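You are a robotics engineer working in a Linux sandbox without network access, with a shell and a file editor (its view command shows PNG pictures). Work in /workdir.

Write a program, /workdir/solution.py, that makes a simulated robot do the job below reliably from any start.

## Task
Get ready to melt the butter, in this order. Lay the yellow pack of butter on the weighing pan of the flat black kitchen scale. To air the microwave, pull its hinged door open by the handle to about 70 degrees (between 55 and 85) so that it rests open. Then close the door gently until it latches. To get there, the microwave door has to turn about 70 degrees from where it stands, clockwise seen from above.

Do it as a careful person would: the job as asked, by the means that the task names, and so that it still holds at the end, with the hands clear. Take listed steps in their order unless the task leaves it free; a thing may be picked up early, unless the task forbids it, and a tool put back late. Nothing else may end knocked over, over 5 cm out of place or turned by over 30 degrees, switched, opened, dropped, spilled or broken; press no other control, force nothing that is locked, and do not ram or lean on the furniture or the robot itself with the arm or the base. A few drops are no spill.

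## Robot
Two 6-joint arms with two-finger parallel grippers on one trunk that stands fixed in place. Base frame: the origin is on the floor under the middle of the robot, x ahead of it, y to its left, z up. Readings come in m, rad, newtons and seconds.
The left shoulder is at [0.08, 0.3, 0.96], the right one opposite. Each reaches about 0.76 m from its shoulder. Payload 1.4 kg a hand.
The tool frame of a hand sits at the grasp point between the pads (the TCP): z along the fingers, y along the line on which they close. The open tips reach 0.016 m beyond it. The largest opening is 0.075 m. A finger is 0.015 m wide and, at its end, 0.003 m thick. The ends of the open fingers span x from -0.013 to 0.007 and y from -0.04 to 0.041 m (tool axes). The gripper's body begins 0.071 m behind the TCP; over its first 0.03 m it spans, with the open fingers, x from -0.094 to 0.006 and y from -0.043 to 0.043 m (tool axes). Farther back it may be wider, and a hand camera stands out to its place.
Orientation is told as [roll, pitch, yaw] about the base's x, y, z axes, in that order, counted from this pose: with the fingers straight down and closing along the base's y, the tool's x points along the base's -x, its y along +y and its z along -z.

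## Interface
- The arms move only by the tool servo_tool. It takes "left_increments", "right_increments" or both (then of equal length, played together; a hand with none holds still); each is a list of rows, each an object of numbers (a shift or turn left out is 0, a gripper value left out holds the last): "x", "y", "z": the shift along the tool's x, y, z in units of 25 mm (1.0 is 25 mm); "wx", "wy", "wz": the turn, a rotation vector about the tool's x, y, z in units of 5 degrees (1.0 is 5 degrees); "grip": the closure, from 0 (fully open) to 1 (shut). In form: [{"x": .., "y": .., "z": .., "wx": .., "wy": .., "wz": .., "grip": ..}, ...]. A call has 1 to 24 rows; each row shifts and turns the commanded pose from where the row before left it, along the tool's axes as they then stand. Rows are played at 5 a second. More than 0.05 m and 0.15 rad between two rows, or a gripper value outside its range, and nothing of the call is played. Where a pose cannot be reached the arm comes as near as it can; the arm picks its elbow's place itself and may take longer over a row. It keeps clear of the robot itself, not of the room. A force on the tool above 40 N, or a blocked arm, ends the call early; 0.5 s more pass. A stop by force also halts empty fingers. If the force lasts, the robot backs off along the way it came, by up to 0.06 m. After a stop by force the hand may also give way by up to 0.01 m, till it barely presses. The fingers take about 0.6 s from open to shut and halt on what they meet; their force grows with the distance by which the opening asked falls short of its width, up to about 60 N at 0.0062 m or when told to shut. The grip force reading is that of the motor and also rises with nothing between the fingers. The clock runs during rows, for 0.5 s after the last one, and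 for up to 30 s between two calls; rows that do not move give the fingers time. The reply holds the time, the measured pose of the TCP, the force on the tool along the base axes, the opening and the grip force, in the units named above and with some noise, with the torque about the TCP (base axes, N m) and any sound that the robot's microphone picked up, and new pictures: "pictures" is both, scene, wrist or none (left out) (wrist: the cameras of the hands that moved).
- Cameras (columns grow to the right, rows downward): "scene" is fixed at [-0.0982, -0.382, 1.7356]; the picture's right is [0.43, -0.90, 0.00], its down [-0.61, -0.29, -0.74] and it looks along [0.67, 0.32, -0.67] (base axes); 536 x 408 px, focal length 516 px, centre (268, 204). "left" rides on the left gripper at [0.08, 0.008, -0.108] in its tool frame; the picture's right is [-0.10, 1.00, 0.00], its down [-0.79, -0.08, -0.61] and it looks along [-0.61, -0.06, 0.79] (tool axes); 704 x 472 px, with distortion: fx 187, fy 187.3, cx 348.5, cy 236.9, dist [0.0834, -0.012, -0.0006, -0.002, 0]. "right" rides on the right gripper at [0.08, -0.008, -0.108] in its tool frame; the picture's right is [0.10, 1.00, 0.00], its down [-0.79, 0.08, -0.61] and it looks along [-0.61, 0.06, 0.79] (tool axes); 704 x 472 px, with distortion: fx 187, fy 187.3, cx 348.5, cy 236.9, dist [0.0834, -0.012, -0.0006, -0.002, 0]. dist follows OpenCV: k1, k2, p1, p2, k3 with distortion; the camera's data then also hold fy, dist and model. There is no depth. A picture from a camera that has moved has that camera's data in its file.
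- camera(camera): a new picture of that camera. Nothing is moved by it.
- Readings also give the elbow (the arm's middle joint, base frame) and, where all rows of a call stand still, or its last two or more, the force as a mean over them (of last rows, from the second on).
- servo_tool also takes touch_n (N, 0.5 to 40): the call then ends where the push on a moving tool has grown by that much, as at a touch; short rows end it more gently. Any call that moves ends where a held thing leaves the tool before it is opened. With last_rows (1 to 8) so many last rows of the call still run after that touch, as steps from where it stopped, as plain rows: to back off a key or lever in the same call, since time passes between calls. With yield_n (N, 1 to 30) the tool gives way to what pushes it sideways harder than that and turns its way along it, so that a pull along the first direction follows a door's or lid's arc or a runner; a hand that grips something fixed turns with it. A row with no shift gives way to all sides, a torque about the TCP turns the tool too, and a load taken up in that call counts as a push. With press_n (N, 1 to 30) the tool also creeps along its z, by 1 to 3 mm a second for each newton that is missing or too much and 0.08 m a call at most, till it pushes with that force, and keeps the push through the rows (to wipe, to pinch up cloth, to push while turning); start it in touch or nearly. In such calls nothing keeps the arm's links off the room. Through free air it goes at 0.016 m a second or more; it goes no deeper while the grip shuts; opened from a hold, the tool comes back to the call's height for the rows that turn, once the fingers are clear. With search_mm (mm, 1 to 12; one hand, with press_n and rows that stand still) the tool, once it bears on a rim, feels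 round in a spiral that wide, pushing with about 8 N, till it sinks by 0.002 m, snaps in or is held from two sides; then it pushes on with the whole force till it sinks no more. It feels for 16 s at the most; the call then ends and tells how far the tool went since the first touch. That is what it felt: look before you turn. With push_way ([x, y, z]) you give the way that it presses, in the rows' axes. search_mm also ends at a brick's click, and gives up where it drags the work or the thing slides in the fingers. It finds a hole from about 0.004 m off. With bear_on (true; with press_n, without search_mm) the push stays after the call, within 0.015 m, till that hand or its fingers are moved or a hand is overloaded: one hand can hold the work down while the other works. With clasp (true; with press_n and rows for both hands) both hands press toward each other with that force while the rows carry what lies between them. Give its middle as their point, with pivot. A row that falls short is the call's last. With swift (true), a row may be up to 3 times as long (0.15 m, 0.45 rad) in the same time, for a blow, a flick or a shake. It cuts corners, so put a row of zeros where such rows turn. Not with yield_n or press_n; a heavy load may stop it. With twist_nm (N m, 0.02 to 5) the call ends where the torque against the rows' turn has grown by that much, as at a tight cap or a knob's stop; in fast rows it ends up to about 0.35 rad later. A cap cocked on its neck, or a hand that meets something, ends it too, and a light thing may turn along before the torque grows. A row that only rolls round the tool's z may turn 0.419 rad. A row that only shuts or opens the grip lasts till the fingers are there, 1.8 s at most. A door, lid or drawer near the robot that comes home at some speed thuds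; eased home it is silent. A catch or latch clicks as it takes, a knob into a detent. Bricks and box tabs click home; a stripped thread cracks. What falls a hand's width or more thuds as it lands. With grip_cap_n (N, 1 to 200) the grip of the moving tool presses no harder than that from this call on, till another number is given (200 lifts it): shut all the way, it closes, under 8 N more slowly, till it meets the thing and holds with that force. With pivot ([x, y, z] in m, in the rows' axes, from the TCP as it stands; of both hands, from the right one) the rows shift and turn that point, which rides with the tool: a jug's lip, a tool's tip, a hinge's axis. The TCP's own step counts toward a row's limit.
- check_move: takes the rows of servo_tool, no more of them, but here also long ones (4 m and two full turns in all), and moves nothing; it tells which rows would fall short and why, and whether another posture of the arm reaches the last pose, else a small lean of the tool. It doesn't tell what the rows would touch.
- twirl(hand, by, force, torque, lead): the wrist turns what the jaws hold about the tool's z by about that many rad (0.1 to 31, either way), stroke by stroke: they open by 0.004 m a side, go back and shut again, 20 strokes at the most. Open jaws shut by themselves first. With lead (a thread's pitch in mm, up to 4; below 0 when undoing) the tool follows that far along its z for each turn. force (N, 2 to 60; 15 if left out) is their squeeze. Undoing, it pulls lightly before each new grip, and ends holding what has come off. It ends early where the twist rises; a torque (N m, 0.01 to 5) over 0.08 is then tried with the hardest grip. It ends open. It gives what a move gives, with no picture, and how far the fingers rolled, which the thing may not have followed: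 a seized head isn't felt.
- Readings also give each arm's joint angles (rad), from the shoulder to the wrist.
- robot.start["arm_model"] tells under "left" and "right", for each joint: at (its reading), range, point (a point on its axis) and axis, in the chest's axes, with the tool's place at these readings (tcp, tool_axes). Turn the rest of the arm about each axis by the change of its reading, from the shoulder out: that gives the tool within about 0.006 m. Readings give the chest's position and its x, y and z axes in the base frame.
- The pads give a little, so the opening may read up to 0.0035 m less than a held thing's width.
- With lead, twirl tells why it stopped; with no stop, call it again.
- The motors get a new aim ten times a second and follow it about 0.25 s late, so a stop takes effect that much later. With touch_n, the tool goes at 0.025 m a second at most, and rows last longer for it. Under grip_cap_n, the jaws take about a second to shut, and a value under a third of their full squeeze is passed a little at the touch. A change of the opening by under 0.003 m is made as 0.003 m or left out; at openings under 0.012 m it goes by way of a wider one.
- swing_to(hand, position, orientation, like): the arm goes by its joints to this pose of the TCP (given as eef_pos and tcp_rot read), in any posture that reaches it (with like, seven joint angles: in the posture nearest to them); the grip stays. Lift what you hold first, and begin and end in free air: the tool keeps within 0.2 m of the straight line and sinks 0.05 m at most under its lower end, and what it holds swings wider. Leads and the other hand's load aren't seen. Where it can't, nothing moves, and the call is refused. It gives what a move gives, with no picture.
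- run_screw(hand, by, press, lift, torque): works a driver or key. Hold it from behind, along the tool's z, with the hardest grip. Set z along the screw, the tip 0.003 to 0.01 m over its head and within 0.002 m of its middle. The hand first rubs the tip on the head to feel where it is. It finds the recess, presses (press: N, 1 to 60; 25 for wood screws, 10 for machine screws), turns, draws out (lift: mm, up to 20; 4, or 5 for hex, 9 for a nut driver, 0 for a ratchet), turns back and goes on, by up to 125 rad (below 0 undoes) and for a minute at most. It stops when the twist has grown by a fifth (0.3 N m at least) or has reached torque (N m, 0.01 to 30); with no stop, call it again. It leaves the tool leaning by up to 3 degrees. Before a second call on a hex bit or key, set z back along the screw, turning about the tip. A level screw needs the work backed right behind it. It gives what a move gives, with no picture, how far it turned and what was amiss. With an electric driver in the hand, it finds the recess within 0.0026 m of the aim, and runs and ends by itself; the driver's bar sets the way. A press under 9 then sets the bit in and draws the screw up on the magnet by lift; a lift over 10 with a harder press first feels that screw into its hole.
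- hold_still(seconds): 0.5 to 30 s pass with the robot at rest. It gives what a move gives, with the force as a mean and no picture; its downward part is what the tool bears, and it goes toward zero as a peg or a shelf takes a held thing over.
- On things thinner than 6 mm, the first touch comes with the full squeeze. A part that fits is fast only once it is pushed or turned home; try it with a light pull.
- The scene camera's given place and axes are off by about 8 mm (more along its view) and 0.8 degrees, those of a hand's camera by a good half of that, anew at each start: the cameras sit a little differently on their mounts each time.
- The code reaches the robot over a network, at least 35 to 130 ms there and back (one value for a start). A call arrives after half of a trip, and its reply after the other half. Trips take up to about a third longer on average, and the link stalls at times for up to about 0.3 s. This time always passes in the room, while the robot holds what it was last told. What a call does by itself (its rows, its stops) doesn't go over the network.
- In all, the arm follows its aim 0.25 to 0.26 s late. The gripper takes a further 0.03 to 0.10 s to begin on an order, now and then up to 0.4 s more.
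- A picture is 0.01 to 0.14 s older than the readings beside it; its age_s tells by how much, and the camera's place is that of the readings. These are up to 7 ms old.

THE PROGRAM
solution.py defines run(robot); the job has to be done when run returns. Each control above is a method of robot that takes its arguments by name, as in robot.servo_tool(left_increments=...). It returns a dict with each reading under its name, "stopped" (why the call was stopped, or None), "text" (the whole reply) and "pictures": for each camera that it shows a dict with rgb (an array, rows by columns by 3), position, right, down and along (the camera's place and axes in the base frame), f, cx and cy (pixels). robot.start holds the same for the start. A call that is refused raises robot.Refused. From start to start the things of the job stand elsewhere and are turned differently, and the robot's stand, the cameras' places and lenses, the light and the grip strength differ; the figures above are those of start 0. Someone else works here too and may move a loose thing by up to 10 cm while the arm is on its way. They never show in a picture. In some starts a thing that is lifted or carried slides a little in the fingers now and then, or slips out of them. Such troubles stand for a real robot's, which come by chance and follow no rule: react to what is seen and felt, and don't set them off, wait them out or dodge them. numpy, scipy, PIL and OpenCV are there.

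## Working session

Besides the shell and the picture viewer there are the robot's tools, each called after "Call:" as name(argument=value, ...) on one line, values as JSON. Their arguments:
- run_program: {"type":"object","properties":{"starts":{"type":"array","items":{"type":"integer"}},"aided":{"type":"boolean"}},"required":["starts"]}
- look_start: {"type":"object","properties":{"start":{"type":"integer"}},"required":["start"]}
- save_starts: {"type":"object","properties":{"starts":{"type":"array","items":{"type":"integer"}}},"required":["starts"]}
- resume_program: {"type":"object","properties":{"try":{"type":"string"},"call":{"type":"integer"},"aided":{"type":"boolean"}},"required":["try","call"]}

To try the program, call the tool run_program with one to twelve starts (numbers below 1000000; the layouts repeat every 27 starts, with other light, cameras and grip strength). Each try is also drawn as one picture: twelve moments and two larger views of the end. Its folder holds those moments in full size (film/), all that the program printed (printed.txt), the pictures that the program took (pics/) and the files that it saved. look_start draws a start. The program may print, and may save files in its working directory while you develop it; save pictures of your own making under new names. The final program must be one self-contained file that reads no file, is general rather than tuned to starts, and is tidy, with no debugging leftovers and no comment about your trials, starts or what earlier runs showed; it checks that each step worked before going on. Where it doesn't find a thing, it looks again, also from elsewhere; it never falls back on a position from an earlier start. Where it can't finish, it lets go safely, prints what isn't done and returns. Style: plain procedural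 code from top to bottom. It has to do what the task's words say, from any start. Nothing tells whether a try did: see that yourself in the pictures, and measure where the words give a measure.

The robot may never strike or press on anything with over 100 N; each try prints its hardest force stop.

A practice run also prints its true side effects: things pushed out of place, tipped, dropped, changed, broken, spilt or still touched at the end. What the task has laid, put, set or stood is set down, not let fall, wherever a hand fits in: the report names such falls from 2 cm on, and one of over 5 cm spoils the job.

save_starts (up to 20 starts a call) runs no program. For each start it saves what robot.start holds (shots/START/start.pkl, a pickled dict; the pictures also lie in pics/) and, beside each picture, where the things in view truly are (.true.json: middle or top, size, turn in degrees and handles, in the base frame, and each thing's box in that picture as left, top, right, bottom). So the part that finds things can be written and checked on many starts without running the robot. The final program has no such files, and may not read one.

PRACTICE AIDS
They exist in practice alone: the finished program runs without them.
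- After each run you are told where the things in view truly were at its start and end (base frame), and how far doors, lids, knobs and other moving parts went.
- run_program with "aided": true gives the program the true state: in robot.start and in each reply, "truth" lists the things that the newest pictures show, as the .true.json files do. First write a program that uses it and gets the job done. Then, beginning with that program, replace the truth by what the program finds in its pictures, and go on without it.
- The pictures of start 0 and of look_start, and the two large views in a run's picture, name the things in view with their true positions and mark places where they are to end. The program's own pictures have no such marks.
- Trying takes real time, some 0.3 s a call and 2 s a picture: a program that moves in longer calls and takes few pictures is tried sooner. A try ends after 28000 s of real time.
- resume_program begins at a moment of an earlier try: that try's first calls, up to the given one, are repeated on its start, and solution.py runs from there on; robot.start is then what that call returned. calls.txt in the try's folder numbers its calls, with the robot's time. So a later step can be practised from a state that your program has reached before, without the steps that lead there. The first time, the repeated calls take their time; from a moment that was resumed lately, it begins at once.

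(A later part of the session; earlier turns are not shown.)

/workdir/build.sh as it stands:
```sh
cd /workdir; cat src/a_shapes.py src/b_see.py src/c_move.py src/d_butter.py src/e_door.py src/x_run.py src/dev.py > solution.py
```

```bash
cd /workdir && cat src/c_move.py src/d_butter.py
```

```text
# ---------------------------------------------------------------- reach and clearance

def posture(hand, poses):
    """For tool poses: the reach to spare, the least turn left in a joint, and points on the arm."""
    up = np.array([0, 0, 1.0])
    side, forward = poses[:, :3, 0], poses[:, :3, 2]
    wrist = poses[:, :3, 3] - OFFSET * side - HAND * forward
    out = (wrist - SHOULDER[hand]) * (1, 1, 0)
    out /= norm(out, axis=1, keepdims=True)

    def raised(angle):
        return np.cos(angle)[:, None] * out + np.sin(angle)[:, None] * up

    pitch = np.arctan2(forward[:, 2], (forward * out).sum(1))
    swing = np.arcsin(np.clip((forward * np.cross(up, out)).sum(1), -1, 1))
    under = raised(pitch - np.pi / 2)
    roll = np.arctan2((side * np.cross(forward, under)).sum(1), (side * under).sum(1))
    shoulder, bend = SHOULDER[hand] + 0.02 * out, wrist - WRIST * raised(pitch)
    span = bend - shoulder
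    length = norm(span, axis=1)
    fold = np.arccos(np.clip((length ** 2 - UPPER_ARM ** 2 - FOREARM ** 2) / (2 * UPPER_ARM * FOREARM), -1, 1))
    lift = (np.arctan2(span[:, 2], (span * out).sum(1))
            + np.arctan2(FOREARM * np.sin(fold), UPPER_ARM + FOREARM * np.cos(fold)))
    elbow = shoulder + UPPER_ARM * raised(lift)
    slack = np.min([1.536 - abs(lift - fold - pitch - 0.24), 1.536 - abs(swing), 2.059 - abs(roll),
                    2.81 - fold, 3.1 - lift, lift + 0.48], 0)
    crook = elbow + 0.06 * raised(lift - fold + 1.33)
    links = [(shoulder + elbow) / 2, elbow, *np.linspace(crook, bend, 8), wrist, wrist - 0.055 * under]
    return UPPER_ARM + FOREARM - length, slack, np.stack(links, 1)


def room_for(job, hand, poses, balls, boxes):
    """For true tool poses: the gap to the nearest box, and the reach to spare (both in metres;
    a joint near its stop counts as little reach)."""
    shape, poses = poses.shape[:-2], poses.reshape(-1, 4, 4)
    reach, slack, links = posture(hand, poses @ inv(job.pose[hand]))
    reach = np.minimum(reach, 0.15 * slack)
    near = reach > -0.02
    centres = np.concatenate([place(poses[near], balls[:, :3]), links[near]], 1).reshape(-1, 3)
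    least = np.full(len(centres), 1.0)
    for pose, low, high in boxes:
        local = place(inv(pose), centres).T
        beyond = np.maximum(np.array(low)[:, None] - local, local - np.array(high)[:, None])
        least = np.minimum(least, norm(np.maximum(beyond, 0), axis=0) + np.minimum(beyond.max(0), 0))
    radii = np.append(balls[:, 3], LINK_RADII)
    gap = np.full(len(poses), -0.05)
    gap[near] = (least.reshape(-1, len(radii)) - radii).min(1)
    return gap.reshape(shape), reach.reshape(shape)


def strain(gap, reach, wanted):
    """A cost that grows as the gap falls under the wanted one, or the reach runs out."""
    return ((np.maximum(wanted - gap, 0) / 0.004) ** 2 + (np.maximum(0.02 - reach, 0) / 0.012) ** 2
            + 100 * ((gap < 0) | (reach < 0)))


def laden(job, hand):
    """The balls of a hand as it is, with the butter if it holds that."""
    balls = hand_balls(job.reading[hand + "_width"])
    if job.held is None:
        return balls
    return np.vstack([balls, np.column_stack([place(job.held, BUTTER_BALLS[:, :3]), BUTTER_BALLS[:, 3]])])


# ---------------------------------------------------------------- moving

def play(job, hand, rows, **options):
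    """Play rows, and tell whether they ran to their end with the arm touching nothing."""
    before, told = tool(job, hand), len(job.heard)
    for first in range(0, len(rows), 24):
        job.reading = job.robot.servo_tool(**{hand + "_increments": rows[first:first + 24]}, **options)
        job.heard += job.reading["text"]
        if job.reading["stopped"]:
            break
    distance, angle = apart(before, tool(job, hand))
    doubt(job, hand, np.sqrt(min(1, distance / 0.15 + angle / 40)) * np.array([.0035] * 3 + [.6, 1, .6]))
    if job.held is not None:
        job.pose["butter"] = tool(job, hand) @ job.held
    return not job.reading["stopped"] and "leant on" not in job.heard[told:]


def follow(job, hand, goals, speed=0.1, **options):
    """Move the true tool through the goals on straight lines."""
    rows, last = [], read_tool(job, hand)
    for goal in goals:
        goal = goal @ inv(job.pose[hand])
        distance, angle = apart(last, goal)
        for pose in between(last, goal, int(max(5 * distance / speed, angle / (50 * speed))) + 1):
            step = untwist(inv(last) @ pose) / ([0.025] * 3 + [5] * 3)
            rows.append(dict(zip(("x", "y", "z", "wx", "wy", "wz"), step.tolist())))
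            last = pose
    return play(job, hand, rows, **options)


def settle(job, hand, goal, within):
    """The soft joints stop short of their aim: make up for it in small moves."""
    for _ in range(5):
        distance, angle = apart(tool(job, hand), goal)
        if distance < within and angle < 1.5:
            return True
        if not follow(job, hand, [goal], 0.04):
            return False
    return apart(tool(job, hand), goal)[0] < 3 * within


def set_opening(job, hand, width, **options):
    play(job, hand, [{"grip": float(1 - width / OPEN)}, {}, {}], **options)
    return job.reading[hand + "_width"]


def exposure(job, poses):
    """By how much the held butter would be too high or too near the counter's edge, if it fell."""
    butter = inv(pose_of(job, "microwave")) @ poses @ job.held
    return np.maximum(WORKTOP[0][1] + 0.04 - butter[..., 1, 3], butter[..., 2, 3] - COUNTER - 0.041)


def travel(job, hand, goal):
    """Go to the goal by two waypoints that keep the arm clear. The butter is carried low."""
    start, carrying = tool(job, hand), job.held is not None
    balls, boxes = laden(job, hand), solids(job, ["butter"] if carrying else [])
    end_gaps, end_reach = room_for(job, hand, np.array([start, goal]), balls, boxes)
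    spread = np.array([.04, .04, .008, 0, 0, 15] if carrying else [.05, .05, .05, 10, 10, 15])
    plain, detour = between(start, goal, 3)[:2], np.zeros((1, 2, 6))
    for scatter, count in ((0, 1), (1, 60), (1, 60), (.5, 60), (.5, 60), (.25, 60)):
        detours = np.vstack([detour, detour + scatter * spread * job.rng.normal(size=(count, 2, 6))])
        ways = frame(plain[:, :3, 3]) @ twist(detours) @ frame(axes=plain[:, :3, :3])
        stops = np.concatenate([np.broadcast_to(start, (len(ways), 1, 4, 4)), ways,
                                np.broadcast_to(goal, (len(ways), 1, 4, 4))], 1)
        path = between(stops[:, :-1], stops[:, 1:], 8).reshape(len(ways), -1, 4, 4)
        gap, reach = room_for(job, hand, path, balls, boxes)
        wanted = np.min([end_gaps[0] + 0.15 * apart(start, path)[0], end_gaps[1] + 0.15 * apart(goal, path)[0]], 0)
        lack = np.maximum(np.minimum(wanted, 0.014 if carrying else 0.04) - gap, min(0.015, *end_reach) - reach).max(1)
        if carrying:
            lack = np.maximum(lack, exposure(job, path).max(1) - max(0, exposure(job, start)))
        best = np.argmin(40 * np.maximum(lack, 0) + 0.05 * ((detours / np.maximum(spread, 1e-6)) ** 2).sum((1, 2)) ** 0.5)
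        detour = detours[best:best + 1]
        if lack[best] < 0.002:
            break
    job.last_travel = lack[best], gap[best].min(), reach[best].min(), end_gaps
    if gap[best].min() < min(0.004, *(end_gaps - 0.003)) or reach[best].min() < min(0, *end_reach) - 0.002:
        raise RuntimeError(f"the {hand} arm has no clear way")
    return follow(job, hand, [*ways[best], goal], 0.07 if carrying else 0.12) and settle(job, hand, goal, 0.005)


# ---------------------------------------------------------------- looking around

FRONT_VIEWS = [shift(.37, -.3, 1.14) @ aim(0, 75), shift(.33, -.25, 1.15) @ aim(20, 78),
               shift(.35, -.38, 1.15) @ aim(-15, 78)]
COUNTER_VIEWS = [shift(.38, -.33, 1.09) @ aim(0, 30), shift(.42, -.2, 1.09) @ aim(15, 35),
                 shift(.36, -.42, 1.09) @ aim(-25, 30)]


def find_microwave(job):
    start = tool(job, "right")
    follow(job, "right", [shift(z=max(0, 1 - start[2, 3])) @ start])
    for viewpoint in FRONT_VIEWS:
        follow(job, "right", [viewpoint])
        if look(job, "right", "microwave"):
            return
    raise RuntimeError("the microwave is not to be seen")


def survey_counter(job):
    """Look for the scale and the butter from one viewpoint after the other."""
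    missing = ["scale", "butter"]
    for viewpoint in COUNTER_VIEWS:
        travel(job, "right", viewpoint)
        for camera in ("right", "scene"):
            look(job, camera, *missing)
            missing = [name for name in missing if name not in job.seen]
            if not missing:
                return
    raise RuntimeError(f"the {missing[0]} is not to be seen")


# ---------------------------------------------------------------- the butter

LIFT = 0.016  # of the butter's underside over the counter, when it is taken
CARRY_HEIGHT = 0.019  # and over the pan, when it gets there
BUTTER_GRIP = 30  # newtons
REGRIP = 15  # the cost beyond which the butter is rather put down and taken anew


def backed_off(poses, share=1.0):
    return shift(z=0.03 * share) @ poses @ shift(z=-0.06 * share)


def handling_cost(job, poses, lift):
    """What it costs the arm to come to these tool poses, or to leave them, at the butter."""
    stages = np.stack([poses, shift(z=lift) @ poses, backed_off(poses, 0.5), backed_off(poses)])
    gap, reach = room_for(job, "right", stages, hand_balls(OPEN), solids(job, ["butter"]))
    return strain(gap.min(0), reach.min(0), 0.012)


def laying_choices(job, grips):
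    """Butter poses on the pan, and what each costs the arm with each of the grips."""
    x, y, yaw = grid((-.008, 0, .008), (-.012, 0), np.arange(0, 360, 15))
    lying = job.pose["scale"] @ shift(PAN[0] + x, PAN[1] + y, PAN[2]) @ turn("z", yaw)
    return lying, handling_cost(job, lying @ grips[:, None], CARRY_HEIGHT) + np.hypot(x, y) / 0.015


def choose_grip(job):
    """The grip (a tool pose in the butter's frame) that suits both taking and laying best,
    and the same grip once the shut fingers have squared the butter up."""
    end, tilt, lean, skew, along, height = grid((0, 180), np.arange(-20, 76, 5), np.arange(-28, 29, 7),
                                                np.arange(-14, 15, 7), np.arange(-.045, .02, .0075), (.024, .029, .034))
    middle = turn("z", end) @ shift(along, 0, height)
    grips, squared = middle @ turn("z", skew) @ turn("x", lean) @ aim(0, tilt), middle @ aim(0, tilt)
    poses = job.pose["butter"] @ grips
    beside, _ = room_for(job, "right", poses, hand_balls(OPEN), [(job.pose["butter"], *BUTTER)])
    cost = ((np.maximum(0.005 - beside, 0) / 0.002) ** 2 + abs(lean) / 5 + abs(skew) / 6
            + (along / 0.015) ** 2 + 50 * height + ((tilt - 35) / 40) ** 2)
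    order = np.flatnonzero(beside > -0.001)
    cost[order] += handling_cost(job, poses[order], LIFT)
    order = order[cost[order].argsort()]
    few = order[np.sort(np.unique(tilt[order] + along[order], return_index=True)[1])[:50]]
    if not few.size or cost[few[0]] > 100:
        raise RuntimeError("the butter lies where the hand cannot take it")
    best = few[np.argmin(cost[few] + np.minimum(laying_choices(job, squared[few])[1].min(1), REGRIP))]
    job.last_grip = [round(v[best], 4) for v in (end, tilt, lean, skew, along, height, beside)], cost[best], laying_choices(job, squared[[best]])[1].min()
    return grips[best], squared[best]


def holds_butter(job):
    return job.held is not None and 0.052 < job.reading["right_width"] < 0.07


def level_at(job, height):
    """The tool pose that holds the butter level where it is, with its underside at that height."""
    butter = tool(job, "right") @ job.held
    return shift(*butter[:2, 3], height) @ turn("z", heading(butter)) @ inv(job.held)


def set_butter_down(job):
    """Lower the butter onto what is under it, open the fingers and draw back."""
    ground = job.pose["scale"][2, 3] + PAN[2] * rests_on_scale(job, job.pose["butter"][:3, 3])
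    for _ in range(3):
        if holds_butter(job) and job.pose["butter"][2, 3] > ground + 0.001:
            follow(job, "right", [level_at(job, ground - 0.002)], 0.02)
    job.held = None
    set_opening(job, "right", OPEN)
    follow(job, "right", [backed_off(tool(job, "right"))], 0.06)
    x, y = job.pose["butter"][:2, 3]
    assume(job, "butter", shift(x, y, ground) @ turn("z", heading(job.pose["butter"])), [.005, .005, .002, 0, 0, 4])


def take_butter(job):
    """Come to the butter in stages, with a look before each, grip it and lift it a little."""
    grip, squared = choose_grip(job)
    planned = job.pose["butter"]
    travel(job, "right", backed_off(planned @ grip))
    for share, within in ((0.5, 0.004), (0, 0.0025)):
        seen = look(job, "right", "butter")
        distance, angle = apart(planned, job.pose["butter"])
        goal = backed_off(job.pose["butter"] @ grip, share)
        if not (seen and distance < 0.012 and angle < 8
                and follow(job, "right", [goal], 0.05) and settle(job, "right", goal, within)):
            follow(job, "right", [backed_off(planned @ grip)], 0.06)
            return False
    set_opening(job, "right", 0, grip_cap_n=BUTTER_GRIP)
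    job.held = inv(squared)
    lifted = shift(z=LIFT) @ tool(job, "right")
    if (holds_butter(job) and follow(job, "right", [lifted], 0.04)
            and settle(job, "right", lifted, 0.004) and holds_butter(job)):
        return True
    set_butter_down(job)
    return False


def bring_nearer(job):
    """Carry the butter to a spot on the counter where it can be taken by a plainer grip."""
    x, y, yaw = grid(np.arange(-.08, .09, .02), np.arange(-.08, .09, .02), np.arange(-60, 61, 15))
    butter = job.pose["butter"]
    lying = shift(butter[0, 3] + x, butter[1, 3] + y, COUNTER) @ turn("z", heading(butter) + yaw)
    poses = lying @ inv(job.held)
    plain = turn("z", np.array([[0], [180]])) @ shift(-.01, 0, .029) @ aim(0, 40)
    cost = (strain(*room_for(job, "right", shift(z=LIFT) @ poses, laden(job, "right"), solids(job, ["butter"])), 0.012)
            + handling_cost(job, poses, 0) + handling_cost(job, lying @ plain, LIFT).min(0) / 2
            + 100 * (exposure(job, poses) > 0) + np.hypot(x, y) / 0.05 + abs(yaw) / 40)
    travel(job, "right", shift(z=LIFT) @ poses[cost.argmin()])


def lay_butter(job):
    """Carry the butter until the pictures show it over the pan, and set it down."""
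    for _ in range(5):
        look(job, "right", "butter", "scale")
        if not (holds_butter(job) and ("scale" in job.seen or look(job, "scene", "scale") or off_pan(job) > 0.05)):
            break
        lying, cost = laying_choices(job, inv(job.held)[None])
        if cost.min() > 1.5 * REGRIP and off_pan(job) > 0.1:
            bring_nearer(job)
            break
        distance, angle = apart(job.pose["butter"], shift(z=CARRY_HEIGHT) @ lying)
        best = np.argmin(cost[0] + angle / 40 + distance / 0.05)
        if distance[best] < 0.007 and angle[best] < 10:
            break
        if not travel(job, "right", shift(z=CARRY_HEIGHT) @ lying[best] @ inv(job.held)):
            break
    set_butter_down(job)


def off_pan(job):
    """How far the butter's underside is from the middle of the pan; a tilt counts too."""
    pose = shift(*-PAN) @ inv(job.pose["scale"]) @ job.pose["butter"]
    return max(norm(pose[:3, 3]), 0.2 * norm(pose[:2, 2]))


def weigh_butter(job):
    survey_counter(job)
    for _ in range(10):
        if off_pan(job) < 0.022:
            return
        if take_butter(job):
            lay_butter(job)
        if not look(job, "right", "scale", "butter"):
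            survey_counter(job)
    raise RuntimeError("the butter does not come to lie on the pan")
```

```bash
cd /workdir && cat src/e_door.py src/x_run.py src/dev.py; cat t29.py; cat kinsim.py
```

```text
# ---------------------------------------------------------------- the door

# Neither arm reaches the handle all along its arc, so the door changes hands on the way.
HANDOVER, AIRING = 27, 70
BAR_OPENING = 0.034
BAR_GRIP = 40  # newtons
PARKED = {"right": FRONT_VIEWS[0], "left": shift(.28, .22, .88) @ aim(-20, 10)}


def find_door(job, hand):
    """Measure the door's angle with this hand's camera, or else with the others."""
    for camera in (hand, "scene", "left" if hand == "right" else "right"):
        if look(job, camera, "door"):
            return door_angle(job)
    raise RuntimeError("the door is not to be seen")


def on_bar(job, angle, grip):
    """The tool at the handle with the door at that angle. It keeps its heading all along the arc."""
    return pose_of(job, "microwave") @ turn("z", -angle) @ shift(*BAR[:2]) @ turn("z", angle) @ grip


def choose_bar_grip(job, hand, target):
    """The grip on the bar, and the angle at or a little short of the target, with the most room."""
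    yaw, pitch, height, short = grid(np.arange(-20, 66, 3), (0, 8, 15), (1.025, 1.045, 1.065, 1.09), (0, .004, .008))
    grips = shift(z=height) @ aim(90 + yaw, 90 + pitch) @ shift(z=-short)
    ends = np.arange(60, target + 1, 2) if target == AIRING else np.array([target])
    balls, held, free = hand_balls(BAR_OPENING), [], []
    for angle in np.append(np.linspace(door_angle(job), ends[0], 4)[:-1], ends):
        turned = copy_of(job, door=turn("z", -angle))
        poses = on_bar(job, angle, grips) @ shift(z=-np.array([[0], [0.05], [0.1]]))
        costs = strain(*room_for(job, hand, poses, balls, solids(turned, ["handle"])), 0.012)
        held.append(costs[0])
        free.append(costs[1:].max(0))
    cost = np.maximum.accumulate(held)[3:] + free[0] + free[3:] + (target - ends[:, None]) / 4
    cost += pitch / 15 + short / 0.006 + abs(height - BAR[2]) / 0.06
    end, best = np.unravel_index(cost.argmin(), cost.shape)
    job.last_grip = [v[best] for v in (yaw, pitch, height, short)], ends[end], np.array(held)[:, best], free[0][best], free[3 + end][best], cost.min()
    return grips[best], ends[end]


def holds_bar(job, hand):
    return abs(job.reading[hand + "_width"] - BAR_WIDTH) < 0.005


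def take_bar(job, hand, grip):
    """Come to the handle in stages, with a look before each, and grip it."""
    travel(job, hand, on_bar(job, door_angle(job), grip) @ shift(z=-0.1))
    for back in (0.045, 0):
        goal = on_bar(job, find_door(job, hand), grip) @ shift(z=-back)
        set_opening(job, hand, BAR_OPENING)
        if not (follow(job, hand, [goal], 0.05) and settle(job, hand, goal, 0.003)):
            return False
    set_opening(job, hand, 0, grip_cap_n=BAR_GRIP)
    return holds_bar(job, hand)


def lead_door(job, hand, grip, target, speed):
    """Lead the gripped handle along its arc, and note where the door has got to."""
    start = door_angle(job)
    arc = on_bar(job, np.linspace(start, target, int(abs(target - start) / 2.5) + 2)[1:], grip)
    went = follow(job, hand, arc, speed) and holds_bar(job, hand)
    x, y, _ = place(inv(pose_of(job, "microwave")) @ tool(job, hand) @ inv(grip), [(0, 0, grip[2, 3])])[0]
    assume(job, "door", turn("z", np.degrees(np.arctan2(y, x) - np.arctan2(BAR[1], BAR[0]))), [0] * 5 + [1])
    return went


def swing_door(job, hand, target):
    """Take the door by its handle, turn it to the target angle, let go and see where it stands."""
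    grip, target = choose_bar_grip(job, hand, target)
    way = np.sign(target - door_angle(job))
    if take_bar(job, hand, grip) and lead_door(job, hand, grip, target - 4 * way, 0.04):
        job.heard = ""
        for _ in range(5):
            if not lead_door(job, hand, grip, target or -1, 0.015):
                lead_door(job, hand, grip, door_angle(job) - 2 * way, 0.015)
                break
            if "click" in job.heard or (target and way * (target - door_angle(job)) < 0.7):
                break
    set_opening(job, hand, BAR_OPENING)
    follow(job, hand, [tool(job, hand) @ shift(z=-0.09)], 0.05)
    set_opening(job, hand, OPEN)
    find_door(job, hand)


def air_microwave(job):
    fit_mount(job, photograph(job, "left"))
    for _ in range(7):
        if door_angle(job) < HANDOVER - 5:
            swing_door(job, "right", HANDOVER)
            continue
        travel(job, "right", PARKED["right"])
        swing_door(job, "left", AIRING)
        first = door_angle(job)
        job.robot.hold_still(seconds=4)
        if abs(find_door(job, "left") - first) < 2 and 57 < door_angle(job) < 83:
            return
    raise RuntimeError("the door does not rest open")


def shut_microwave(job):
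    for _ in range(7):
        if door_angle(job) > HANDOVER + 5:
            swing_door(job, "left", HANDOVER)
            continue
        travel(job, "left", PARKED["left"])
        swing_door(job, "right", 0)
        if "click" in job.heard and abs(door_angle(job)) < 1.2:
            return
    raise RuntimeError("the door was not heard to latch")


# ---------------------------------------------------------------- the job

def let_go(job):
    """Put down or release whatever the hands hold, and draw them back from it."""
    if job.held is not None:
        set_butter_down(job)
    for hand in ("right", "left"):
        if job.reading[hand + "_width"] < OPEN - 0.005:
            set_opening(job, hand, BAR_OPENING)
            follow(job, hand, [tool(job, hand) @ shift(z=-0.06)], 0.05)


def run(robot):
    job = new_job(robot)
    to_do = ["lay the butter on the scale", "open the microwave's door", "shut the door"]
    try:
        find_microwave(job)
        for step in (weigh_butter, air_microwave, shut_microwave):
            step(job)
            to_do.pop(0)
        to_do.append("see that the butter is still on the pan")
        weigh_butter(job)
        print("Done: the butter is on the scale, and the microwave is aired and latched.")
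    except (RuntimeError, robot.Refused) as trouble:
        let_go(job)
        print(f"Not done: {'; '.join(to_do)} ({trouble}).")


# ================================================================ development only
import pickle as _pk, time as _tm
np.set_printoptions(legacy='1.25', precision=4, suppress=True, linewidth=200)
_LOG = []
_DBG = []
def _p(*a): _DBG.append(' '.join(map(str, a)))
class _Rec:
    def __init__(s, r): s._r = r; s.start = r.start; s.Refused = r.Refused; _LOG.append(('start', {}, r.start))
    def __getattr__(s, k):
        f = getattr(s._r, k)
        def g(**kw):
            r = f(**kw); _LOG.append((k, kw, r))
            if k == 'servo_tool' and 'pictures' not in kw:
                h = 'left' if 'left_increments' in kw else 'right'
                t = r['text']; snd = [l for l in t.split('\n') if not l.startswith(('time', 'left', 'right', 'chest'))]
                _p('  #%d t%.1f %s %drows' % (len(_LOG) - 1, r['time'], h, len(kw[h + '_increments'])), np.array(r[h + '_eef_pos']), 'F', r[h + '_force'], 'w', r[h + '_width'], r[h + '_grip_force'], r['stopped'] or '', *[l for l in snd if not l.startswith('stops so far')])
            return r
        return g
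_fit0 = fit
def _fmt(job, n):
    P = pose_of(job, n)
    if n in ('right', 'left'): return '%s err %s %s mount %s' % (n, (untwist(job.pose[n])[:3] * 1000).round(1), untwist(job.pose[n])[3:].round(1), (untwist(job.pose[n + ' camera'])[:3] * 1000).round(1))
    if n == 'door': return 'door %.1f' % door_angle(job)
    return '%s %s %.1f' % (n, P[:3, 3], heading(P)) + (' tilt %.0f' % np.degrees(np.arccos(min(1, P[2, 2]))) if n == 'butter' else '')
def fit(job, view, parts, count=1000):
    t = _tm.time(); ok = _fit0(job, view, parts, count)
    _p('  #%d fit %s %s %d/%d chi %.0f %.1fs' % (len(_LOG) - 1, view.name, 'ok' if ok else 'NO', job.last_fit[1], job.last_fit[0], job.last_fit[2], _tm.time() - t), *[_fmt(job, n) for n in parts], _fmt(job, view.name) if 'microwave' in parts and view.name != 'scene' else '')
    return ok
_settle0 = settle
def settle(job, hand, goal, within=0.002):
    global follow
    f0 = follow
    def f(*a, **k):
        _p('     settle off', (untwist(inv(goal) @ tool(job, hand)) * ([1000] * 3 + [1] * 3)).round(1)); return f0(*a, **k)
    follow = f
    try: ok = _settle0(job, hand, goal, within)
    finally: follow = f0
    _p('     settled', ok, within, (untwist(inv(goal) @ tool(job, hand)) * ([1000] * 3 + [1] * 3)).round(1)); return ok
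_cbg = choose_bar_grip
def choose_bar_grip(job, hand, target):
    r = _cbg(job, hand, target); _p('   bar grip', hand, job.last_grip); return r
_cg = choose_grip
def choose_grip(job):
    try: return _cg(job)
    finally: _p('   butter grip', job.last_grip)
_run0 = run
def run(robot):
    try: _run0(_Rec(robot))
    finally:
        if type(robot).__name__ != 'R': _pk.dump(_LOG, open('log.pkl', 'wb')); open('dbg.txt', 'w').write('\n'.join(_DBG) + '\n')
import kinsim,solution as S,pickle,sys,time,numpy as np
S.air_microwave=S.shut_microwave=lambda j:None
cases=pickle.load(open('tmp/hard.pkl','rb'))
for q,(n,B) in enumerate(cases):
    if q%2!=int(sys.argv[1]): continue
    s=kinsim.Sim(n,q,0);s.B=B;t=time.time();S._DBG.clear();S.print=lambda m:print(q,n,m[:4] if m[0]=='D' else m,end=' ')
    S._run0(s);print('calls %d'%s.calls,' '.join('%s %.0f/%.0f'%(k,v[0]*1000,v[1]*1000) for k,v in s.worst.items()),'%.0fs'%(time.time()-t))
    for l in S._DBG:
        if 'butter grip' in l: print(l[:130])
"""kinematic dry run of the whole program: true state in place of pictures"""
import numpy as np,pickle,sys,time,warnings;warnings.simplefilter("ignore")
import solution as S
from plan import truth
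from scipy.spatial.transform import Rotation
inv=np.linalg.inv
class Sim:
    class Refused(Exception): pass
    def __init__(s,n,seed,move):
        s.rng=np.random.default_rng(seed);st=pickle.load(open(f'shots/{n}/start.pkl','rb'));st['text']='';st['stopped']=None
        s.start=st;s.M,s.B,s.K=truth(n);s.th=0;s.held=None;s.bar=None
        j=S.new_job(s);s.T={h:S.read_tool(j,h) for h in('left','right')};s.w={h:.075 for h in s.T}
        s.err={h:S.twist(s.rng.normal(size=6)*([.004]*3+[2.2]*3)) for h in s.T}
        s.worst={};s.phase='';s.maxth=0;s.calls=0
        if move:
            for _ in range(1000):
                a=s.rng.uniform(0,6.3);B=S.shift(*(s.rng.uniform(.03,.1)*np.array([np.cos(a),np.sin(a)])))@s.B@S.turn('z',s.rng.uniform(-15,15))
                c=S.place(inv(s.M)@B,S.grid((-.05,0,.05),(-.031,0,.031),(0,)).T);k=S.place(inv(s.K)@B,S.grid((-.05,0,.05),(-.031,0,.031),(0,)).T)
                if c[:,1].min()>-.21 and not((c[:,0]<.495)&(c[:,1]>-.012)).any() and not((abs(k[:,0])<.09)&(abs(k[:,1])<.115)).any() and c[:,0].max()<.72: s.B=B;break
    def world(s):
        j=S.new_job(s);j.pose.update(microwave=s.M@S.shift(S.DISPLAY[0]),butter=s.B,scale=s.K,door=S.turn('z',-s.th),**s.err);j.found={'microwave','door','scale','butter'};return j
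    def hold_still(s,**k): return s.reply()
    def reply(s,text=''):
        r={'text':text,'stopped':None,'time':0}
        for h,T in s.T.items(): r.update({h+'_eef_pos':T[:3,3].tolist(),h+'_tcp_rot':Rotation.from_matrix((T@inv(S.aim(0,0)))[:3,:3]).as_euler('xyz').tolist(),h+'_width':s.w[h],h+'_force':0,h+'_grip_force':0})
        return r
    def servo_tool(s,**k):
        h='left' if 'left_increments' in k else 'right';text='';s.calls+=1
        for row in k[h+'_increments']:
            s.T[h]=s.T[h]@S.twist(np.array([row.get(a,0) for a in('x','y','z','wx','wy','wz')])*([.025]*3+[5]*3));T=s.T[h]@s.err[h]
            if 'grip' in row:
                s.w[h]=.075*(1-row['grip']);s.held=s.bar=None
                if row['grip']==1:
                    if np.linalg.norm((inv(s.B)@T)[:3,3])<.05: s.w[h]=.0617;s.held=inv(T)@s.B
                    else: s.w[h]=.012;s.bar=inv(T)@s.M@S.turn('z',-s.th)@S.shift(*S.BAR[:2],T[2,3])
            if s.held is not None: s.B=T@s.held
            if s.bar is not None:
                x,y=(inv(s.M)@T@s.bar)[:2,3];th=max(0,np.degrees(np.arctan2(S.BAR[1],S.BAR[0])-np.arctan2(y,x)))
                if s.th>.3>=th: text='click'
                s.th=th;s.maxth=max(s.maxth,th)
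            j=s.world();fn=[f.f_code.co_name for f in frames() if f.f_code.co_name in('travel','find_microwave','take_butter','set_butter_down','swing_door')][0]
            wo=['butter'] if s.held is not None or fn in('take_butter','set_butter_down') else ['handle'] if fn=='swing_door' else []
            g,r=S.room_for(j,h,T[None],S.hand_balls(s.w[h]),S.solids(j,wo));key=fn[:6]+h[0]
            if s.held is not None and fn=='travel':
                key='carry';j.held=s.held;j.reading=s.reply();g,r=S.room_for(j,h,T[None],S.laden(j,h),S.solids(j,wo))
            o=s.worst.get(key,(1,1));s.worst[key]=(min(o[0],g[0]),min(o[1],r[0]))
        return s.reply(text)
def frames():
    f=sys._getframe()
    while f: yield f;f=f.f_back
def look(job,cam,*names):
    s=job.robot;s=getattr(s,'_r',s);w=s.world()
    for k in ('microwave','door',*names)+((cam,) if cam!='scene' and names else ()): job.pose[k]=w.pose[k];job.found.add(k)
    if job.held is not None and 'butter' in names: job.held=inv(S.tool(job,'right'))@s.B
    job.cov*=0;job.seen=set(names);return True
S.look=look;S.photograph=lambda *a:None;S.fit_mount=lambda *a:None
if __name__=='__main__':
    seed,move=int(sys.argv[1]),int(sys.argv[2])
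    if move: S.air_microwave=S.shut_microwave=lambda j:None
    for n in map(int,sys.argv[3:]):
        s=Sim(n,seed*100+n,move);t=time.time();print(n,end=' ');S.print=lambda m:print(m[:4] if m[0]=='D' else m,end=' ')
        S._run0(s);print('th %.0f calls %d'%(s.maxth,s.calls),' '.join('%s %.0f/%.0f'%(k,v[0]*1000,v[1]*1000) for k,v in s.worst.items()),'%.0fs'%(time.time()-t),flush=True)
```

```bash
cd /workdir && sed -i "s/finally: _p('   butter grip', job.last_grip)/finally: _p('   butter grip', getattr(job, 'last_grip', None))/" src/dev.py && sed -i 's/\[:3,3\])<.05: s.w/[:3,3])<.07: s.w/' kinsim.py && sh build.sh && (timeout 500 python t29.py 0 > tmp/k0.txt 2>&1 & timeout 500 python t29.py 1 > tmp/k1.txt 2>&1; wait; cut -c1-200 tmp/k0.txt tmp/k1.txt)
```

```text
0 14 Done calls 23 find_mr 38/20 travelr 35/14 take_br 11/1 carry 11/15 set_bur 12/76 25s
   butter grip ([180.0, 75.0, 7.0, 14.0, -0.0375, 0.029, 0.0014], 18.33455437963061, 203.8040987847255)
   butter grip ([180.0, 50.0, 0.0, 0.0, 0.0, 0.029, 0.0065], 1.6002216076824736, 0.0)
2 17 Done calls 14 find_mr 31/21 travelr 7/57 take_br 3/88 carry 9/86 set_bur 8/77 19s
   butter grip ([0.0, 55.0, -7.0, -14.0, -0.0225, 0.029, 0.0015], 15.944598483758938, 0.0)
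4 3 Done calls 14 find_mr 39/21 travelr 49/35 take_br 8/5 carry 11/15 set_bur 10/124 11s
   butter grip ([180.0, 60.0, 14.0, -14.0, -0.0375, 0.034, 0.0026], 17.263554042644554, 0.0)
6 19 Done calls 14 find_mr 37/21 travelr 40/19 take_br 11/21 carry 9/40 set_bur 8/134 5s
   butter grip ([0.0, 55.0, 14.0, 14.0, 0.0, 0.034, -0.0004], 14.504936116032445, 0.0)
8 25 Done calls 13 find_mr 36/21 travelr 37/17 take_br 12/20 carry 14/36 set_bur 10/151 4s
   butter grip ([180.0, 60.0, 14.0, 14.0, 0.0, 0.034, -0.0004], 14.715129147932535, 0.0)
10 3 Done calls 14 find_mr 35/21 travelr 52/33 take_br 5/1 carry 14/13 set_bur 10/86 4s
   butter grip ([180.0, 60.0, 14.0, -7.0, -0.045, 0.034, 0.0037], 21.53653472145063, 0.0)
1 3 Done calls 14 find_mr 33/21 travelr 44/35 take_br 12/2 carry 17/15 set_bur 10/110 11s
   butter grip ([180.0, 60.0, 14.0, 0.0, -0.0375, 0.034, 0.0029], 14.640074666256856, 0.0)
3 21 Done calls 13 find_mr 38/19 travelr 19/52 take_br 2/103 carry 15/114 set_bur 4/111 23s
   butter grip ([0.0, 50.0, -21.0, 0.0, -0.015, 0.034, -0.0003], 20.418649732903525, 0.0)
5 6 Done calls 13 find_mr 68/21 travelr 27/8 take_br 4/16 carry 9/25 set_bur 2/99 14s
   butter grip ([0.0, 35.0, 21.0, 0.0, -0.015, 0.034, -0.0008], 19.93402516667448, 0.0)
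7 17 Not done: lay the butter on the scale; open the microwave's door; shut the door (the butter lies where the hand cannot take it). calls 3 find_mr 36/21 travelr 164/55 3s
   butter grip None
9 0 Not done: lay the butter on the scale; open the microwave's door; shut the door (the butter lies where the hand cannot take it). calls 3 find_mr 38/21 travelr 150/36 5s
   butter grip None
```

Call:
run_program(starts=[14,18,8,3,24,2], aided=true)

```text
start 14: the program ran to its end; ended at 222 s after 103 calls; force stops 0; side effects: none; picture: runs/011_start14/film.png
truly, at the start (base frame, m): butter pack middle [0.661, -0.203, 0.93], turned 133.0 degrees; kitchen scale pan top [0.59, -0.449, 0.928], turned -135.0 degrees; microwave door middle [0.857, -0.113, 1.061], turned to 0.0 degrees (shut 0.0, open 100.0); kitchen scale tare button middle [0.478, -0.414, 0.929], slid to -0.0 (shut 0.0, open 0.002); oven temperature dial middle [0.541, -0.116, 0.816], turned to -0.0 degrees (shut 0.0, open 260.0); kitchen scale middle [0.578, -0.436, 0.919], turned -135.0 degrees; microwave start button middle [0.657, -0.29, 0.959], slid to -0.0 (shut 0.0, open 0.002); microwave stop button middle [0.688, -0.259, 0.959], slid to -0.0 (shut 0.0, open 0.002); microwave time dial middle [0.666, -0.268, 1.067], turned to -0.0 degrees (shut 0.0, open 330.0); oven mode dial middle [0.781, 0.124, 0.816], turned to 0.0 degrees (shut 0.0, open 270.0); white vinegar bottle middle [0.46, 0.439, 1.326], turned -45.0 degrees; bag of flour middle [0.556, 0.386, 1.304], turned -41.0 degrees
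truly, at the end (base frame, m): butter pack middle [0.589, -0.454, 0.948], turned 133.0 degrees; kitchen scale pan top [0.59, -0.449, 0.928], turned -135.0 degrees; microwave door middle [0.857, -0.113, 1.061], turned to -0.0 degrees (shut 0.0, open 100.0); kitchen scale tare button middle [0.478, -0.414, 0.929], slid to -0.0 (shut 0.0, open 0.002); kitchen scale middle [0.578, -0.436, 0.919], turned -135.0 degrees; microwave time dial middle [0.666, -0.268, 1.067], turned to -0.0 degrees (shut 0.0, open 330.0); microwave start button middle [0.657, -0.29, 0.959], slid to -0.0 (shut 0.0, open 0.002); microwave stop button middle [0.688, -0.259, 0.959], slid to -0.0 (shut 0.0, open 0.002); oven temperature dial middle [0.541, -0.116, 0.816], turned to -0.0 degrees (shut 0.0, open 260.0)
truly, parts that move: microwave door turns from 0 (shut) to 100 (open) degrees: 0 at the start, 0 to 70.3 on the way, -0 at the end; kitchen scale tare button slides from 0 (shut) to 2 (open) mm: -0 at the start, -0 to -0 on the way, -0 at the end; oven temperature dial turns from 0 (shut) to 260 (open) degrees: -0 at the start, -0 to -0 on the way, -0 at the end; microwave start button slides from 0 (shut) to 2 (open) mm: -0 at the start, -0 to -0 on the way, -0 at the end; microwave stop button slides from 0 (shut) to 2 (open) mm: -0 at the start, -0 to -0 on the way, -0 at the end; microwave time dial turns from 0 (shut) to 330 (open) degrees: -0 at the start, -0 to -0 on the way, -0 at the end; oven mode dial turns from 0 (shut) to 270 (open) degrees: 0 at the start, 0 to 0 on the way, 0 at the end; microwave turntable turns from 0 (shut) to 90 (open) degrees: 0 at the start, 0 to 0 on the way, 0 at the end
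Done: the butter is on the scale, and the microwave is aired and latched.

start 18: the program ran to its end; ended at 277 s after 125 calls; force stops 0; side effects: none; picture: runs/011_start18/film.png
truly, at the start (base frame, m): butter pack middle [0.573, -0.287, 0.93], turned 159.0 degrees; kitchen scale pan top [0.53, -0.53, 0.928], turned -135.0 degrees; microwave door middle [0.786, -0.184, 1.061], turned to 0.0 degrees (shut 0.0, open 100.0); oven temperature dial middle [0.47, -0.187, 0.816], turned to -0.0 degrees (shut 0.0, open 260.0); oven mode dial middle [0.71, 0.053, 0.816], turned to 0.0 degrees (shut 0.0, open 270.0); kitchen scale tare button middle [0.418, -0.496, 0.929], slid to -0.0 (shut 0.0, open 0.002); microwave start button middle [0.586, -0.361, 0.959], slid to -0.0 (shut 0.0, open 0.002); microwave stop button middle [0.617, -0.33, 0.959], slid to -0.0 (shut 0.0, open 0.002); kitchen scale middle [0.518, -0.518, 0.919], turned -135.0 degrees; microwave time dial middle [0.595, -0.339, 1.067], turned to -0.0 degrees (shut 0.0, open 330.0); oven door middle [0.611, -0.088, 0.53], turned to -0.0 degrees (shut 0.0, open 88.0)
truly, at the end (base frame, m): butter pack middle [0.533, -0.528, 0.948], turned 165.0 degrees; microwave door middle [0.786, -0.184, 1.061], turned to -0.0 degrees (shut 0.0, open 100.0); microwave time dial middle [0.595, -0.339, 1.067], turned to -0.0 degrees (shut 0.0, open 330.0); kitchen scale tare button middle [0.418, -0.496, 0.929], slid to -0.0 (shut 0.0, open 0.002); microwave start button middle [0.586, -0.361, 0.959], slid to -0.0 (shut 0.0, open 0.002); microwave stop button middle [0.617, -0.33, 0.959], slid to -0.0 (shut 0.0, open 0.002); kitchen scale middle [0.518, -0.518, 0.919], turned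 -135.0 degrees; oven temperature dial middle [0.47, -0.187, 0.816], turned to -0.0 degrees (shut 0.0, open 260.0)
truly, parts that move: microwave door turns from 0 (shut) to 100 (open) degrees: 0 at the start, 0 to 62.5 on the way, -0 at the end; oven temperature dial turns from 0 (shut) to 260 (open) degrees: -0 at the start, -0 to -0 on the way, -0 at the end; oven mode dial turns from 0 (shut) to 270 (open) degrees: 0 at the start, 0 to 0 on the way, 0 at the end; kitchen scale tare button slides from 0 (shut) to 2 (open) mm: -0 at the start, -0 to -0 on the way, -0 at the end; microwave start button slides from 0 (shut) to 2 (open) mm: -0 at the start, -0 to -0 on the way, -0 at the end; microwave stop button slides from 0 (shut) to 2 (open) mm: -0 at the start, -0 to -0 on the way, -0 at the end; microwave time dial turns from 0 (shut) to 330 (open) degrees: -0 at the start, -0 to -0 on the way, -0 at the end; oven door turns from 0 (shut) to 88 (open) degrees: -0 at the start, -0 to -0 on the way, -0 at the end
Done: the butter is on the scale, and the microwave is aired and latched.

start 8: the program ran to its end; ended at 262 s after 109 calls; force stops 0; side effects: none; picture: runs/011_start8/film.png
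truly, at the start (base frame, m): butter pack middle [0.629, -0.158, 0.93], turned 36.0 degrees; kitchen scale pan top [0.554, -0.501, 0.928], turned -135.0 degrees; microwave door middle [0.822, -0.219, 1.061], turned to 0.0 degrees (shut 0.0, open 100.0); kitchen scale tare button middle [0.441, -0.467, 0.929], slid to -0.0 (shut 0.0, open 0.002); oven temperature dial middle [0.505, -0.222, 0.816], turned to -0.0 degrees (shut 0.0, open 260.0); kitchen scale middle [0.541, -0.489, 0.919], turned -135.0 degrees; microwave start button middle [0.622, -0.396, 0.959], slid to -0.0 (shut 0.0, open 0.002); microwave time dial middle [0.631, -0.374, 1.067], turned to -0.0 degrees (shut 0.0, open 330.0); salt shaker middle [0.291, 0.425, 1.254], turned -45.0 degrees; pepper mill middle [0.351, 0.379, 1.3], turned -45.0 degrees
truly, at the end (base frame, m): butter pack middle [0.556, -0.5, 0.948], turned 30.0 degrees; kitchen scale pan top [0.554, -0.501, 0.928], turned -135.0 degrees; microwave door middle [0.822, -0.219, 1.061], turned to -0.0 degrees (shut 0.0, open 100.0); kitchen scale tare button middle [0.441, -0.467, 0.929], slid to -0.0 (shut 0.0, open 0.002); microwave time dial middle [0.631, -0.374, 1.067], turned to -0.0 degrees (shut 0.0, open 330.0); microwave start button middle [0.622, -0.396, 0.959], slid to -0.0 (shut 0.0, open 0.002); kitchen scale middle [0.541, -0.489, 0.919], turned -135.0 degrees; microwave stop button middle [0.653, -0.365, 0.959], slid to -0.0 (shut 0.0, open 0.002); oven temperature dial middle [0.505, -0.222, 0.816], turned to -0.0 degrees (shut 0.0, open 260.0); salt shaker middle [0.291, 0.425, 1.254], turned -45.0 degrees; pepper mill middle [0.351, 0.379, 1.3], turned -45.0 degrees
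truly, parts that move: microwave door turns from 0 (shut) to 100 (open) degrees: 0 at the start, 0 to 61.7 on the way, -0 at the end; kitchen scale tare button slides from 0 (shut) to 2 (open) mm: -0 at the start, -0 to -0 on the way, -0 at the end; oven temperature dial turns from 0 (shut) to 260 (open) degrees: -0 at the start, -0 to -0 on the way, -0 at the end; microwave start button slides from 0 (shut) to 2 (open) mm: -0 at the start, -0 to -0 on the way, -0 at the end; microwave time dial turns from 0 (shut) to 330 (open) degrees: -0 at the start, -0 to -0 on the way, -0 at the end; microwave stop button slides from 0 (shut) to 2 (open) mm: -0 at the start, -0 to -0 on the way, -0 at the end; oven mode dial turns from 0 (shut) to 270 (open) degrees: 0 at the start, 0 to 0 on the way, 0 at the end; microwave turntable turns from 0 (shut) to 90 (open) degrees: 0 at the start, 0 to 0 on the way, 0 at the end
Done: the butter is on the scale, and the microwave is aired and latched.

start 3: the program ran to its end; ended at 42 s after 17 calls; force stops 0; side effects: none; picture: runs/011_start3/film.png
truly, at the start (base frame, m): butter pack middle [0.731, -0.132, 0.93], turned -176.0 degrees; kitchen scale pan top [0.642, -0.43, 0.928], turned -135.0 degrees; microwave door middle [0.893, -0.078, 1.061], turned to 0.0 degrees (shut 0.0, open 100.0); kitchen scale tare button middle [0.53, -0.395, 0.929], slid to -0.0 (shut 0.0, open 0.002); oven temperature dial middle [0.576, -0.081, 0.816], turned to -0.0 degrees (shut 0.0, open 260.0); kitchen scale middle [0.629, -0.417, 0.919], turned -135.0 degrees; microwave start button middle [0.692, -0.255, 0.959], slid to -0.0 (shut 0.0, open 0.002); microwave stop button middle [0.724, -0.224, 0.959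], slid to -0.0 (shut 0.0, open 0.002); microwave time dial middle [0.702, -0.233, 1.067], turned to -0.0 degrees (shut 0.0, open 330.0); oven mode dial middle [0.816, 0.159, 0.816], turned to 0.0 degrees (shut 0.0, open 270.0)
truly, at the end (base frame, m): butter pack middle [0.778, -0.08, 0.93], turned -176.0 degrees; kitchen scale pan top [0.642, -0.43, 0.928], turned -135.0 degrees; microwave door middle [0.893, -0.078, 1.061], turned to 0.0 degrees (shut 0.0, open 100.0); kitchen scale tare button middle [0.53, -0.395, 0.929], slid to -0.0 (shut 0.0, open 0.002); microwave time dial middle [0.702, -0.233, 1.067], turned to -0.0 degrees (shut 0.0, open 330.0); microwave start button middle [0.692, -0.255, 0.959], slid to -0.0 (shut 0.0, open 0.002); microwave stop button middle [0.724, -0.224, 0.959], slid to -0.0 (shut 0.0, open 0.002); oven temperature dial middle [0.576, -0.081, 0.816], turned to -0.0 degrees (shut 0.0, open 260.0); kitchen scale middle [0.629, -0.417, 0.919], turned -135.0 degrees; oven mode dial middle [0.816, 0.159, 0.816], turned to 0.0 degrees (shut 0.0, open 270.0)
truly, parts that move: microwave door turns from 0 (shut) to 100 (open) degrees: 0 at the start, 0 to 0 on the way, 0 at the end; kitchen scale tare button slides from 0 (shut) to 2 (open) mm: -0 at the start, -0 to -0 on the way, -0 at the end; oven temperature dial turns from 0 (shut) to 260 (open) degrees: -0 at the start, -0 to -0 on the way, -0 at the end; microwave start button slides from 0 (shut) to 2 (open) mm: -0 at the start, -0 to -0 on the way, -0 at the end; microwave stop button slides from 0 (shut) to 2 (open) mm: -0 at the start, -0 to -0 on the way, -0 at the end; microwave time dial turns from 0 (shut) to 330 (open) degrees: -0 at the start, -0 to -0 on the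 way, -0 at the end; oven mode dial turns from 0 (shut) to 270 (open) degrees: 0 at the start, 0 to 0 on the way, 0 at the end
Not done: lay the butter on the scale; open the microwave's door; shut the door (the butter lies where the hand cannot take it).

start 24: the program ran to its end; ended at 238 s after 102 calls; force stops 0; side effects: none; picture: runs/011_start24/film.png
truly, at the start (base frame, m): butter pack middle [0.634, -0.261, 0.93], turned -141.0 degrees; kitchen scale pan top [0.569, -0.415, 0.928], turned -135.0 degrees; microwave door middle [0.893, -0.078, 1.061], turned to 0.0 degrees (shut 0.0, open 100.0); kitchen scale tare button middle [0.457, -0.38, 0.929], slid to -0.0 (shut 0.0, open 0.002); kitchen scale middle [0.556, -0.402, 0.919], turned -135.0 degrees; oven temperature dial middle [0.576, -0.081, 0.816], turned to -0.0 degrees (shut 0.0, open 260.0); microwave start button middle [0.692, -0.255, 0.959], slid to -0.0 (shut 0.0, open 0.002); microwave stop button middle [0.724, -0.224, 0.959], slid to -0.0 (shut 0.0, open 0.002); microwave time dial middle [0.702, -0.233, 1.067], turned to -0.0 degrees (shut 0.0, open 330.0)
truly, at the end (base frame, m): butter pack middle [0.568, -0.419, 0.948], turned -149.0 degrees; kitchen scale pan top [0.569, -0.415, 0.928], turned -135.0 degrees; microwave door middle [0.893, -0.078, 1.061], turned to -0.0 degrees (shut 0.0, open 100.0); kitchen scale tare button middle [0.457, -0.381, 0.929], slid to -0.0 (shut 0.0, open 0.002); kitchen scale middle [0.556, -0.402, 0.919], turned -135.0 degrees; microwave time dial middle [0.702, -0.233, 1.067], turned to -0.0 degrees (shut 0.0, open 330.0); microwave start button middle [0.692, -0.255, 0.959], slid to -0.0 (shut 0.0, open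 0.002); microwave stop button middle [0.724, -0.224, 0.959], slid to -0.0 (shut 0.0, open 0.002); oven temperature dial middle [0.576, -0.081, 0.816], turned to -0.0 degrees (shut 0.0, open 260.0)
truly, parts that move: microwave door turns from 0 (shut) to 100 (open) degrees: 0 at the start, 0 to 69.9 on the way, -0 at the end; kitchen scale tare button slides from 0 (shut) to 2 (open) mm: -0 at the start, -0 to -0 on the way, -0 at the end; oven temperature dial turns from 0 (shut) to 260 (open) degrees: -0 at the start, -0 to -0 on the way, -0 at the end; microwave start button slides from 0 (shut) to 2 (open) mm: -0 at the start, -0 to 0.5 on the way, -0 at the end; microwave stop button slides from 0 (shut) to 2 (open) mm: -0 at the start, -0 to -0 on the way, -0 at the end; microwave time dial turns from 0 (shut) to 330 (open) degrees: -0 at the start, -0 to -0 on the way, -0 at the end; microwave turntable turns from 0 (shut) to 90 (open) degrees: 0 at the start, 0 to 990.6 on the way, 990.6 at the end; tap spout turns from 0 (shut) to 60 (open) degrees: 0 at the start, 0 to 0 on the way, 0 at the end
Done: the butter is on the scale, and the microwave is aired and latched.

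start 2: the program ran to its end; ended at 348 s after 147 calls; force stops 0; side effects: microwave timer was changed; picture: runs/011_start2/film.png
truly, at the start (base frame, m): butter pack middle [0.591, -0.223, 0.93], turned 137.0 degrees; kitchen scale pan top [0.503, -0.433, 0.928], turned -135.0 degrees; microwave door middle [0.822, -0.148, 1.061], turned to 0.0 degrees (shut 0.0, open 100.0); kitchen scale tare button middle [0.391, -0.398, 0.929], slid to -0.0 (shut 0.0, open 0.002); oven temperature dial middle [0.505, -0.152, 0.816], turned to -0.0 degrees (shut 0.0, open 260.0); kitchen scale middle [0.491, -0.42, 0.919], turned -135.0 degrees; microwave start button middle [0.622, -0.325, 0.959], slid to -0.0 (shut 0.0, open 0.002); microwave stop button middle [0.653, -0.294, 0.959], slid to -0.0 (shut 0.0, open 0.002); microwave time dial middle [0.631, -0.303, 1.067], turned to -0.0 degrees (shut 0.0, open 330.0); pepper mill middle [0.351, 0.45, 1.3], turned -45.0 degrees; white vinegar bottle middle [0.425, 0.404, 1.326], turned -45.0 degrees
truly, at the end (base frame, m): butter pack middle [0.506, -0.436, 0.948], turned 166.0 degrees; kitchen scale pan top [0.503, -0.433, 0.928], turned -135.0 degrees; microwave door middle [0.822, -0.148, 1.061], turned to -0.0 degrees (shut 0.0, open 100.0); kitchen scale tare button middle [0.391, -0.398, 0.929], slid to -0.0 (shut 0.0, open 0.002); kitchen scale middle [0.491, -0.42, 0.919], turned -135.0 degrees; microwave time dial middle [0.631, -0.303, 1.067], turned to 46.9 degrees (shut 0.0, open 330.0); microwave start button middle [0.622, -0.325, 0.959], slid to -0.0 (shut 0.0, open 0.002); microwave stop button middle [0.653, -0.294, 0.959], slid to -0.0 (shut 0.0, open 0.002); oven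 temperature dial middle [0.505, -0.152, 0.816], turned to -0.0 degrees (shut 0.0, open 260.0)
truly, parts that move: microwave door turns from 0 (shut) to 100 (open) degrees: 0 at the start, 0 to 68.1 on the way, -0 at the end; kitchen scale tare button slides from 0 (shut) to 2 (open) mm: -0 at the start, -0 to -0 on the way, -0 at the end; oven temperature dial turns from 0 (shut) to 260 (open) degrees: -0 at the start, -0 to -0 on the way, -0 at the end; microwave start button slides from 0 (shut) to 2 (open) mm: -0 at the start, -0 to -0 on the way, -0 at the end; microwave stop button slides from 0 (shut) to 2 (open) mm: -0 at the start, -0 to -0 on the way, -0 at the end; microwave time dial turns from 0 (shut) to 330 (open) degrees: -0 at the start, -0 to 46.9 on the way, 46.9 at the end; oven mode dial turns from 0 (shut) to 270 (open) degrees: 0 at the start, 0 to 0 on the way, 0 at the end; microwave turntable turns from 0 (shut) to 90 (open) degrees: 0 at the start, 0 to 0 on the way, 0 at the end
Done: the butter is on the scale, and the microwave is aired and latched.
```

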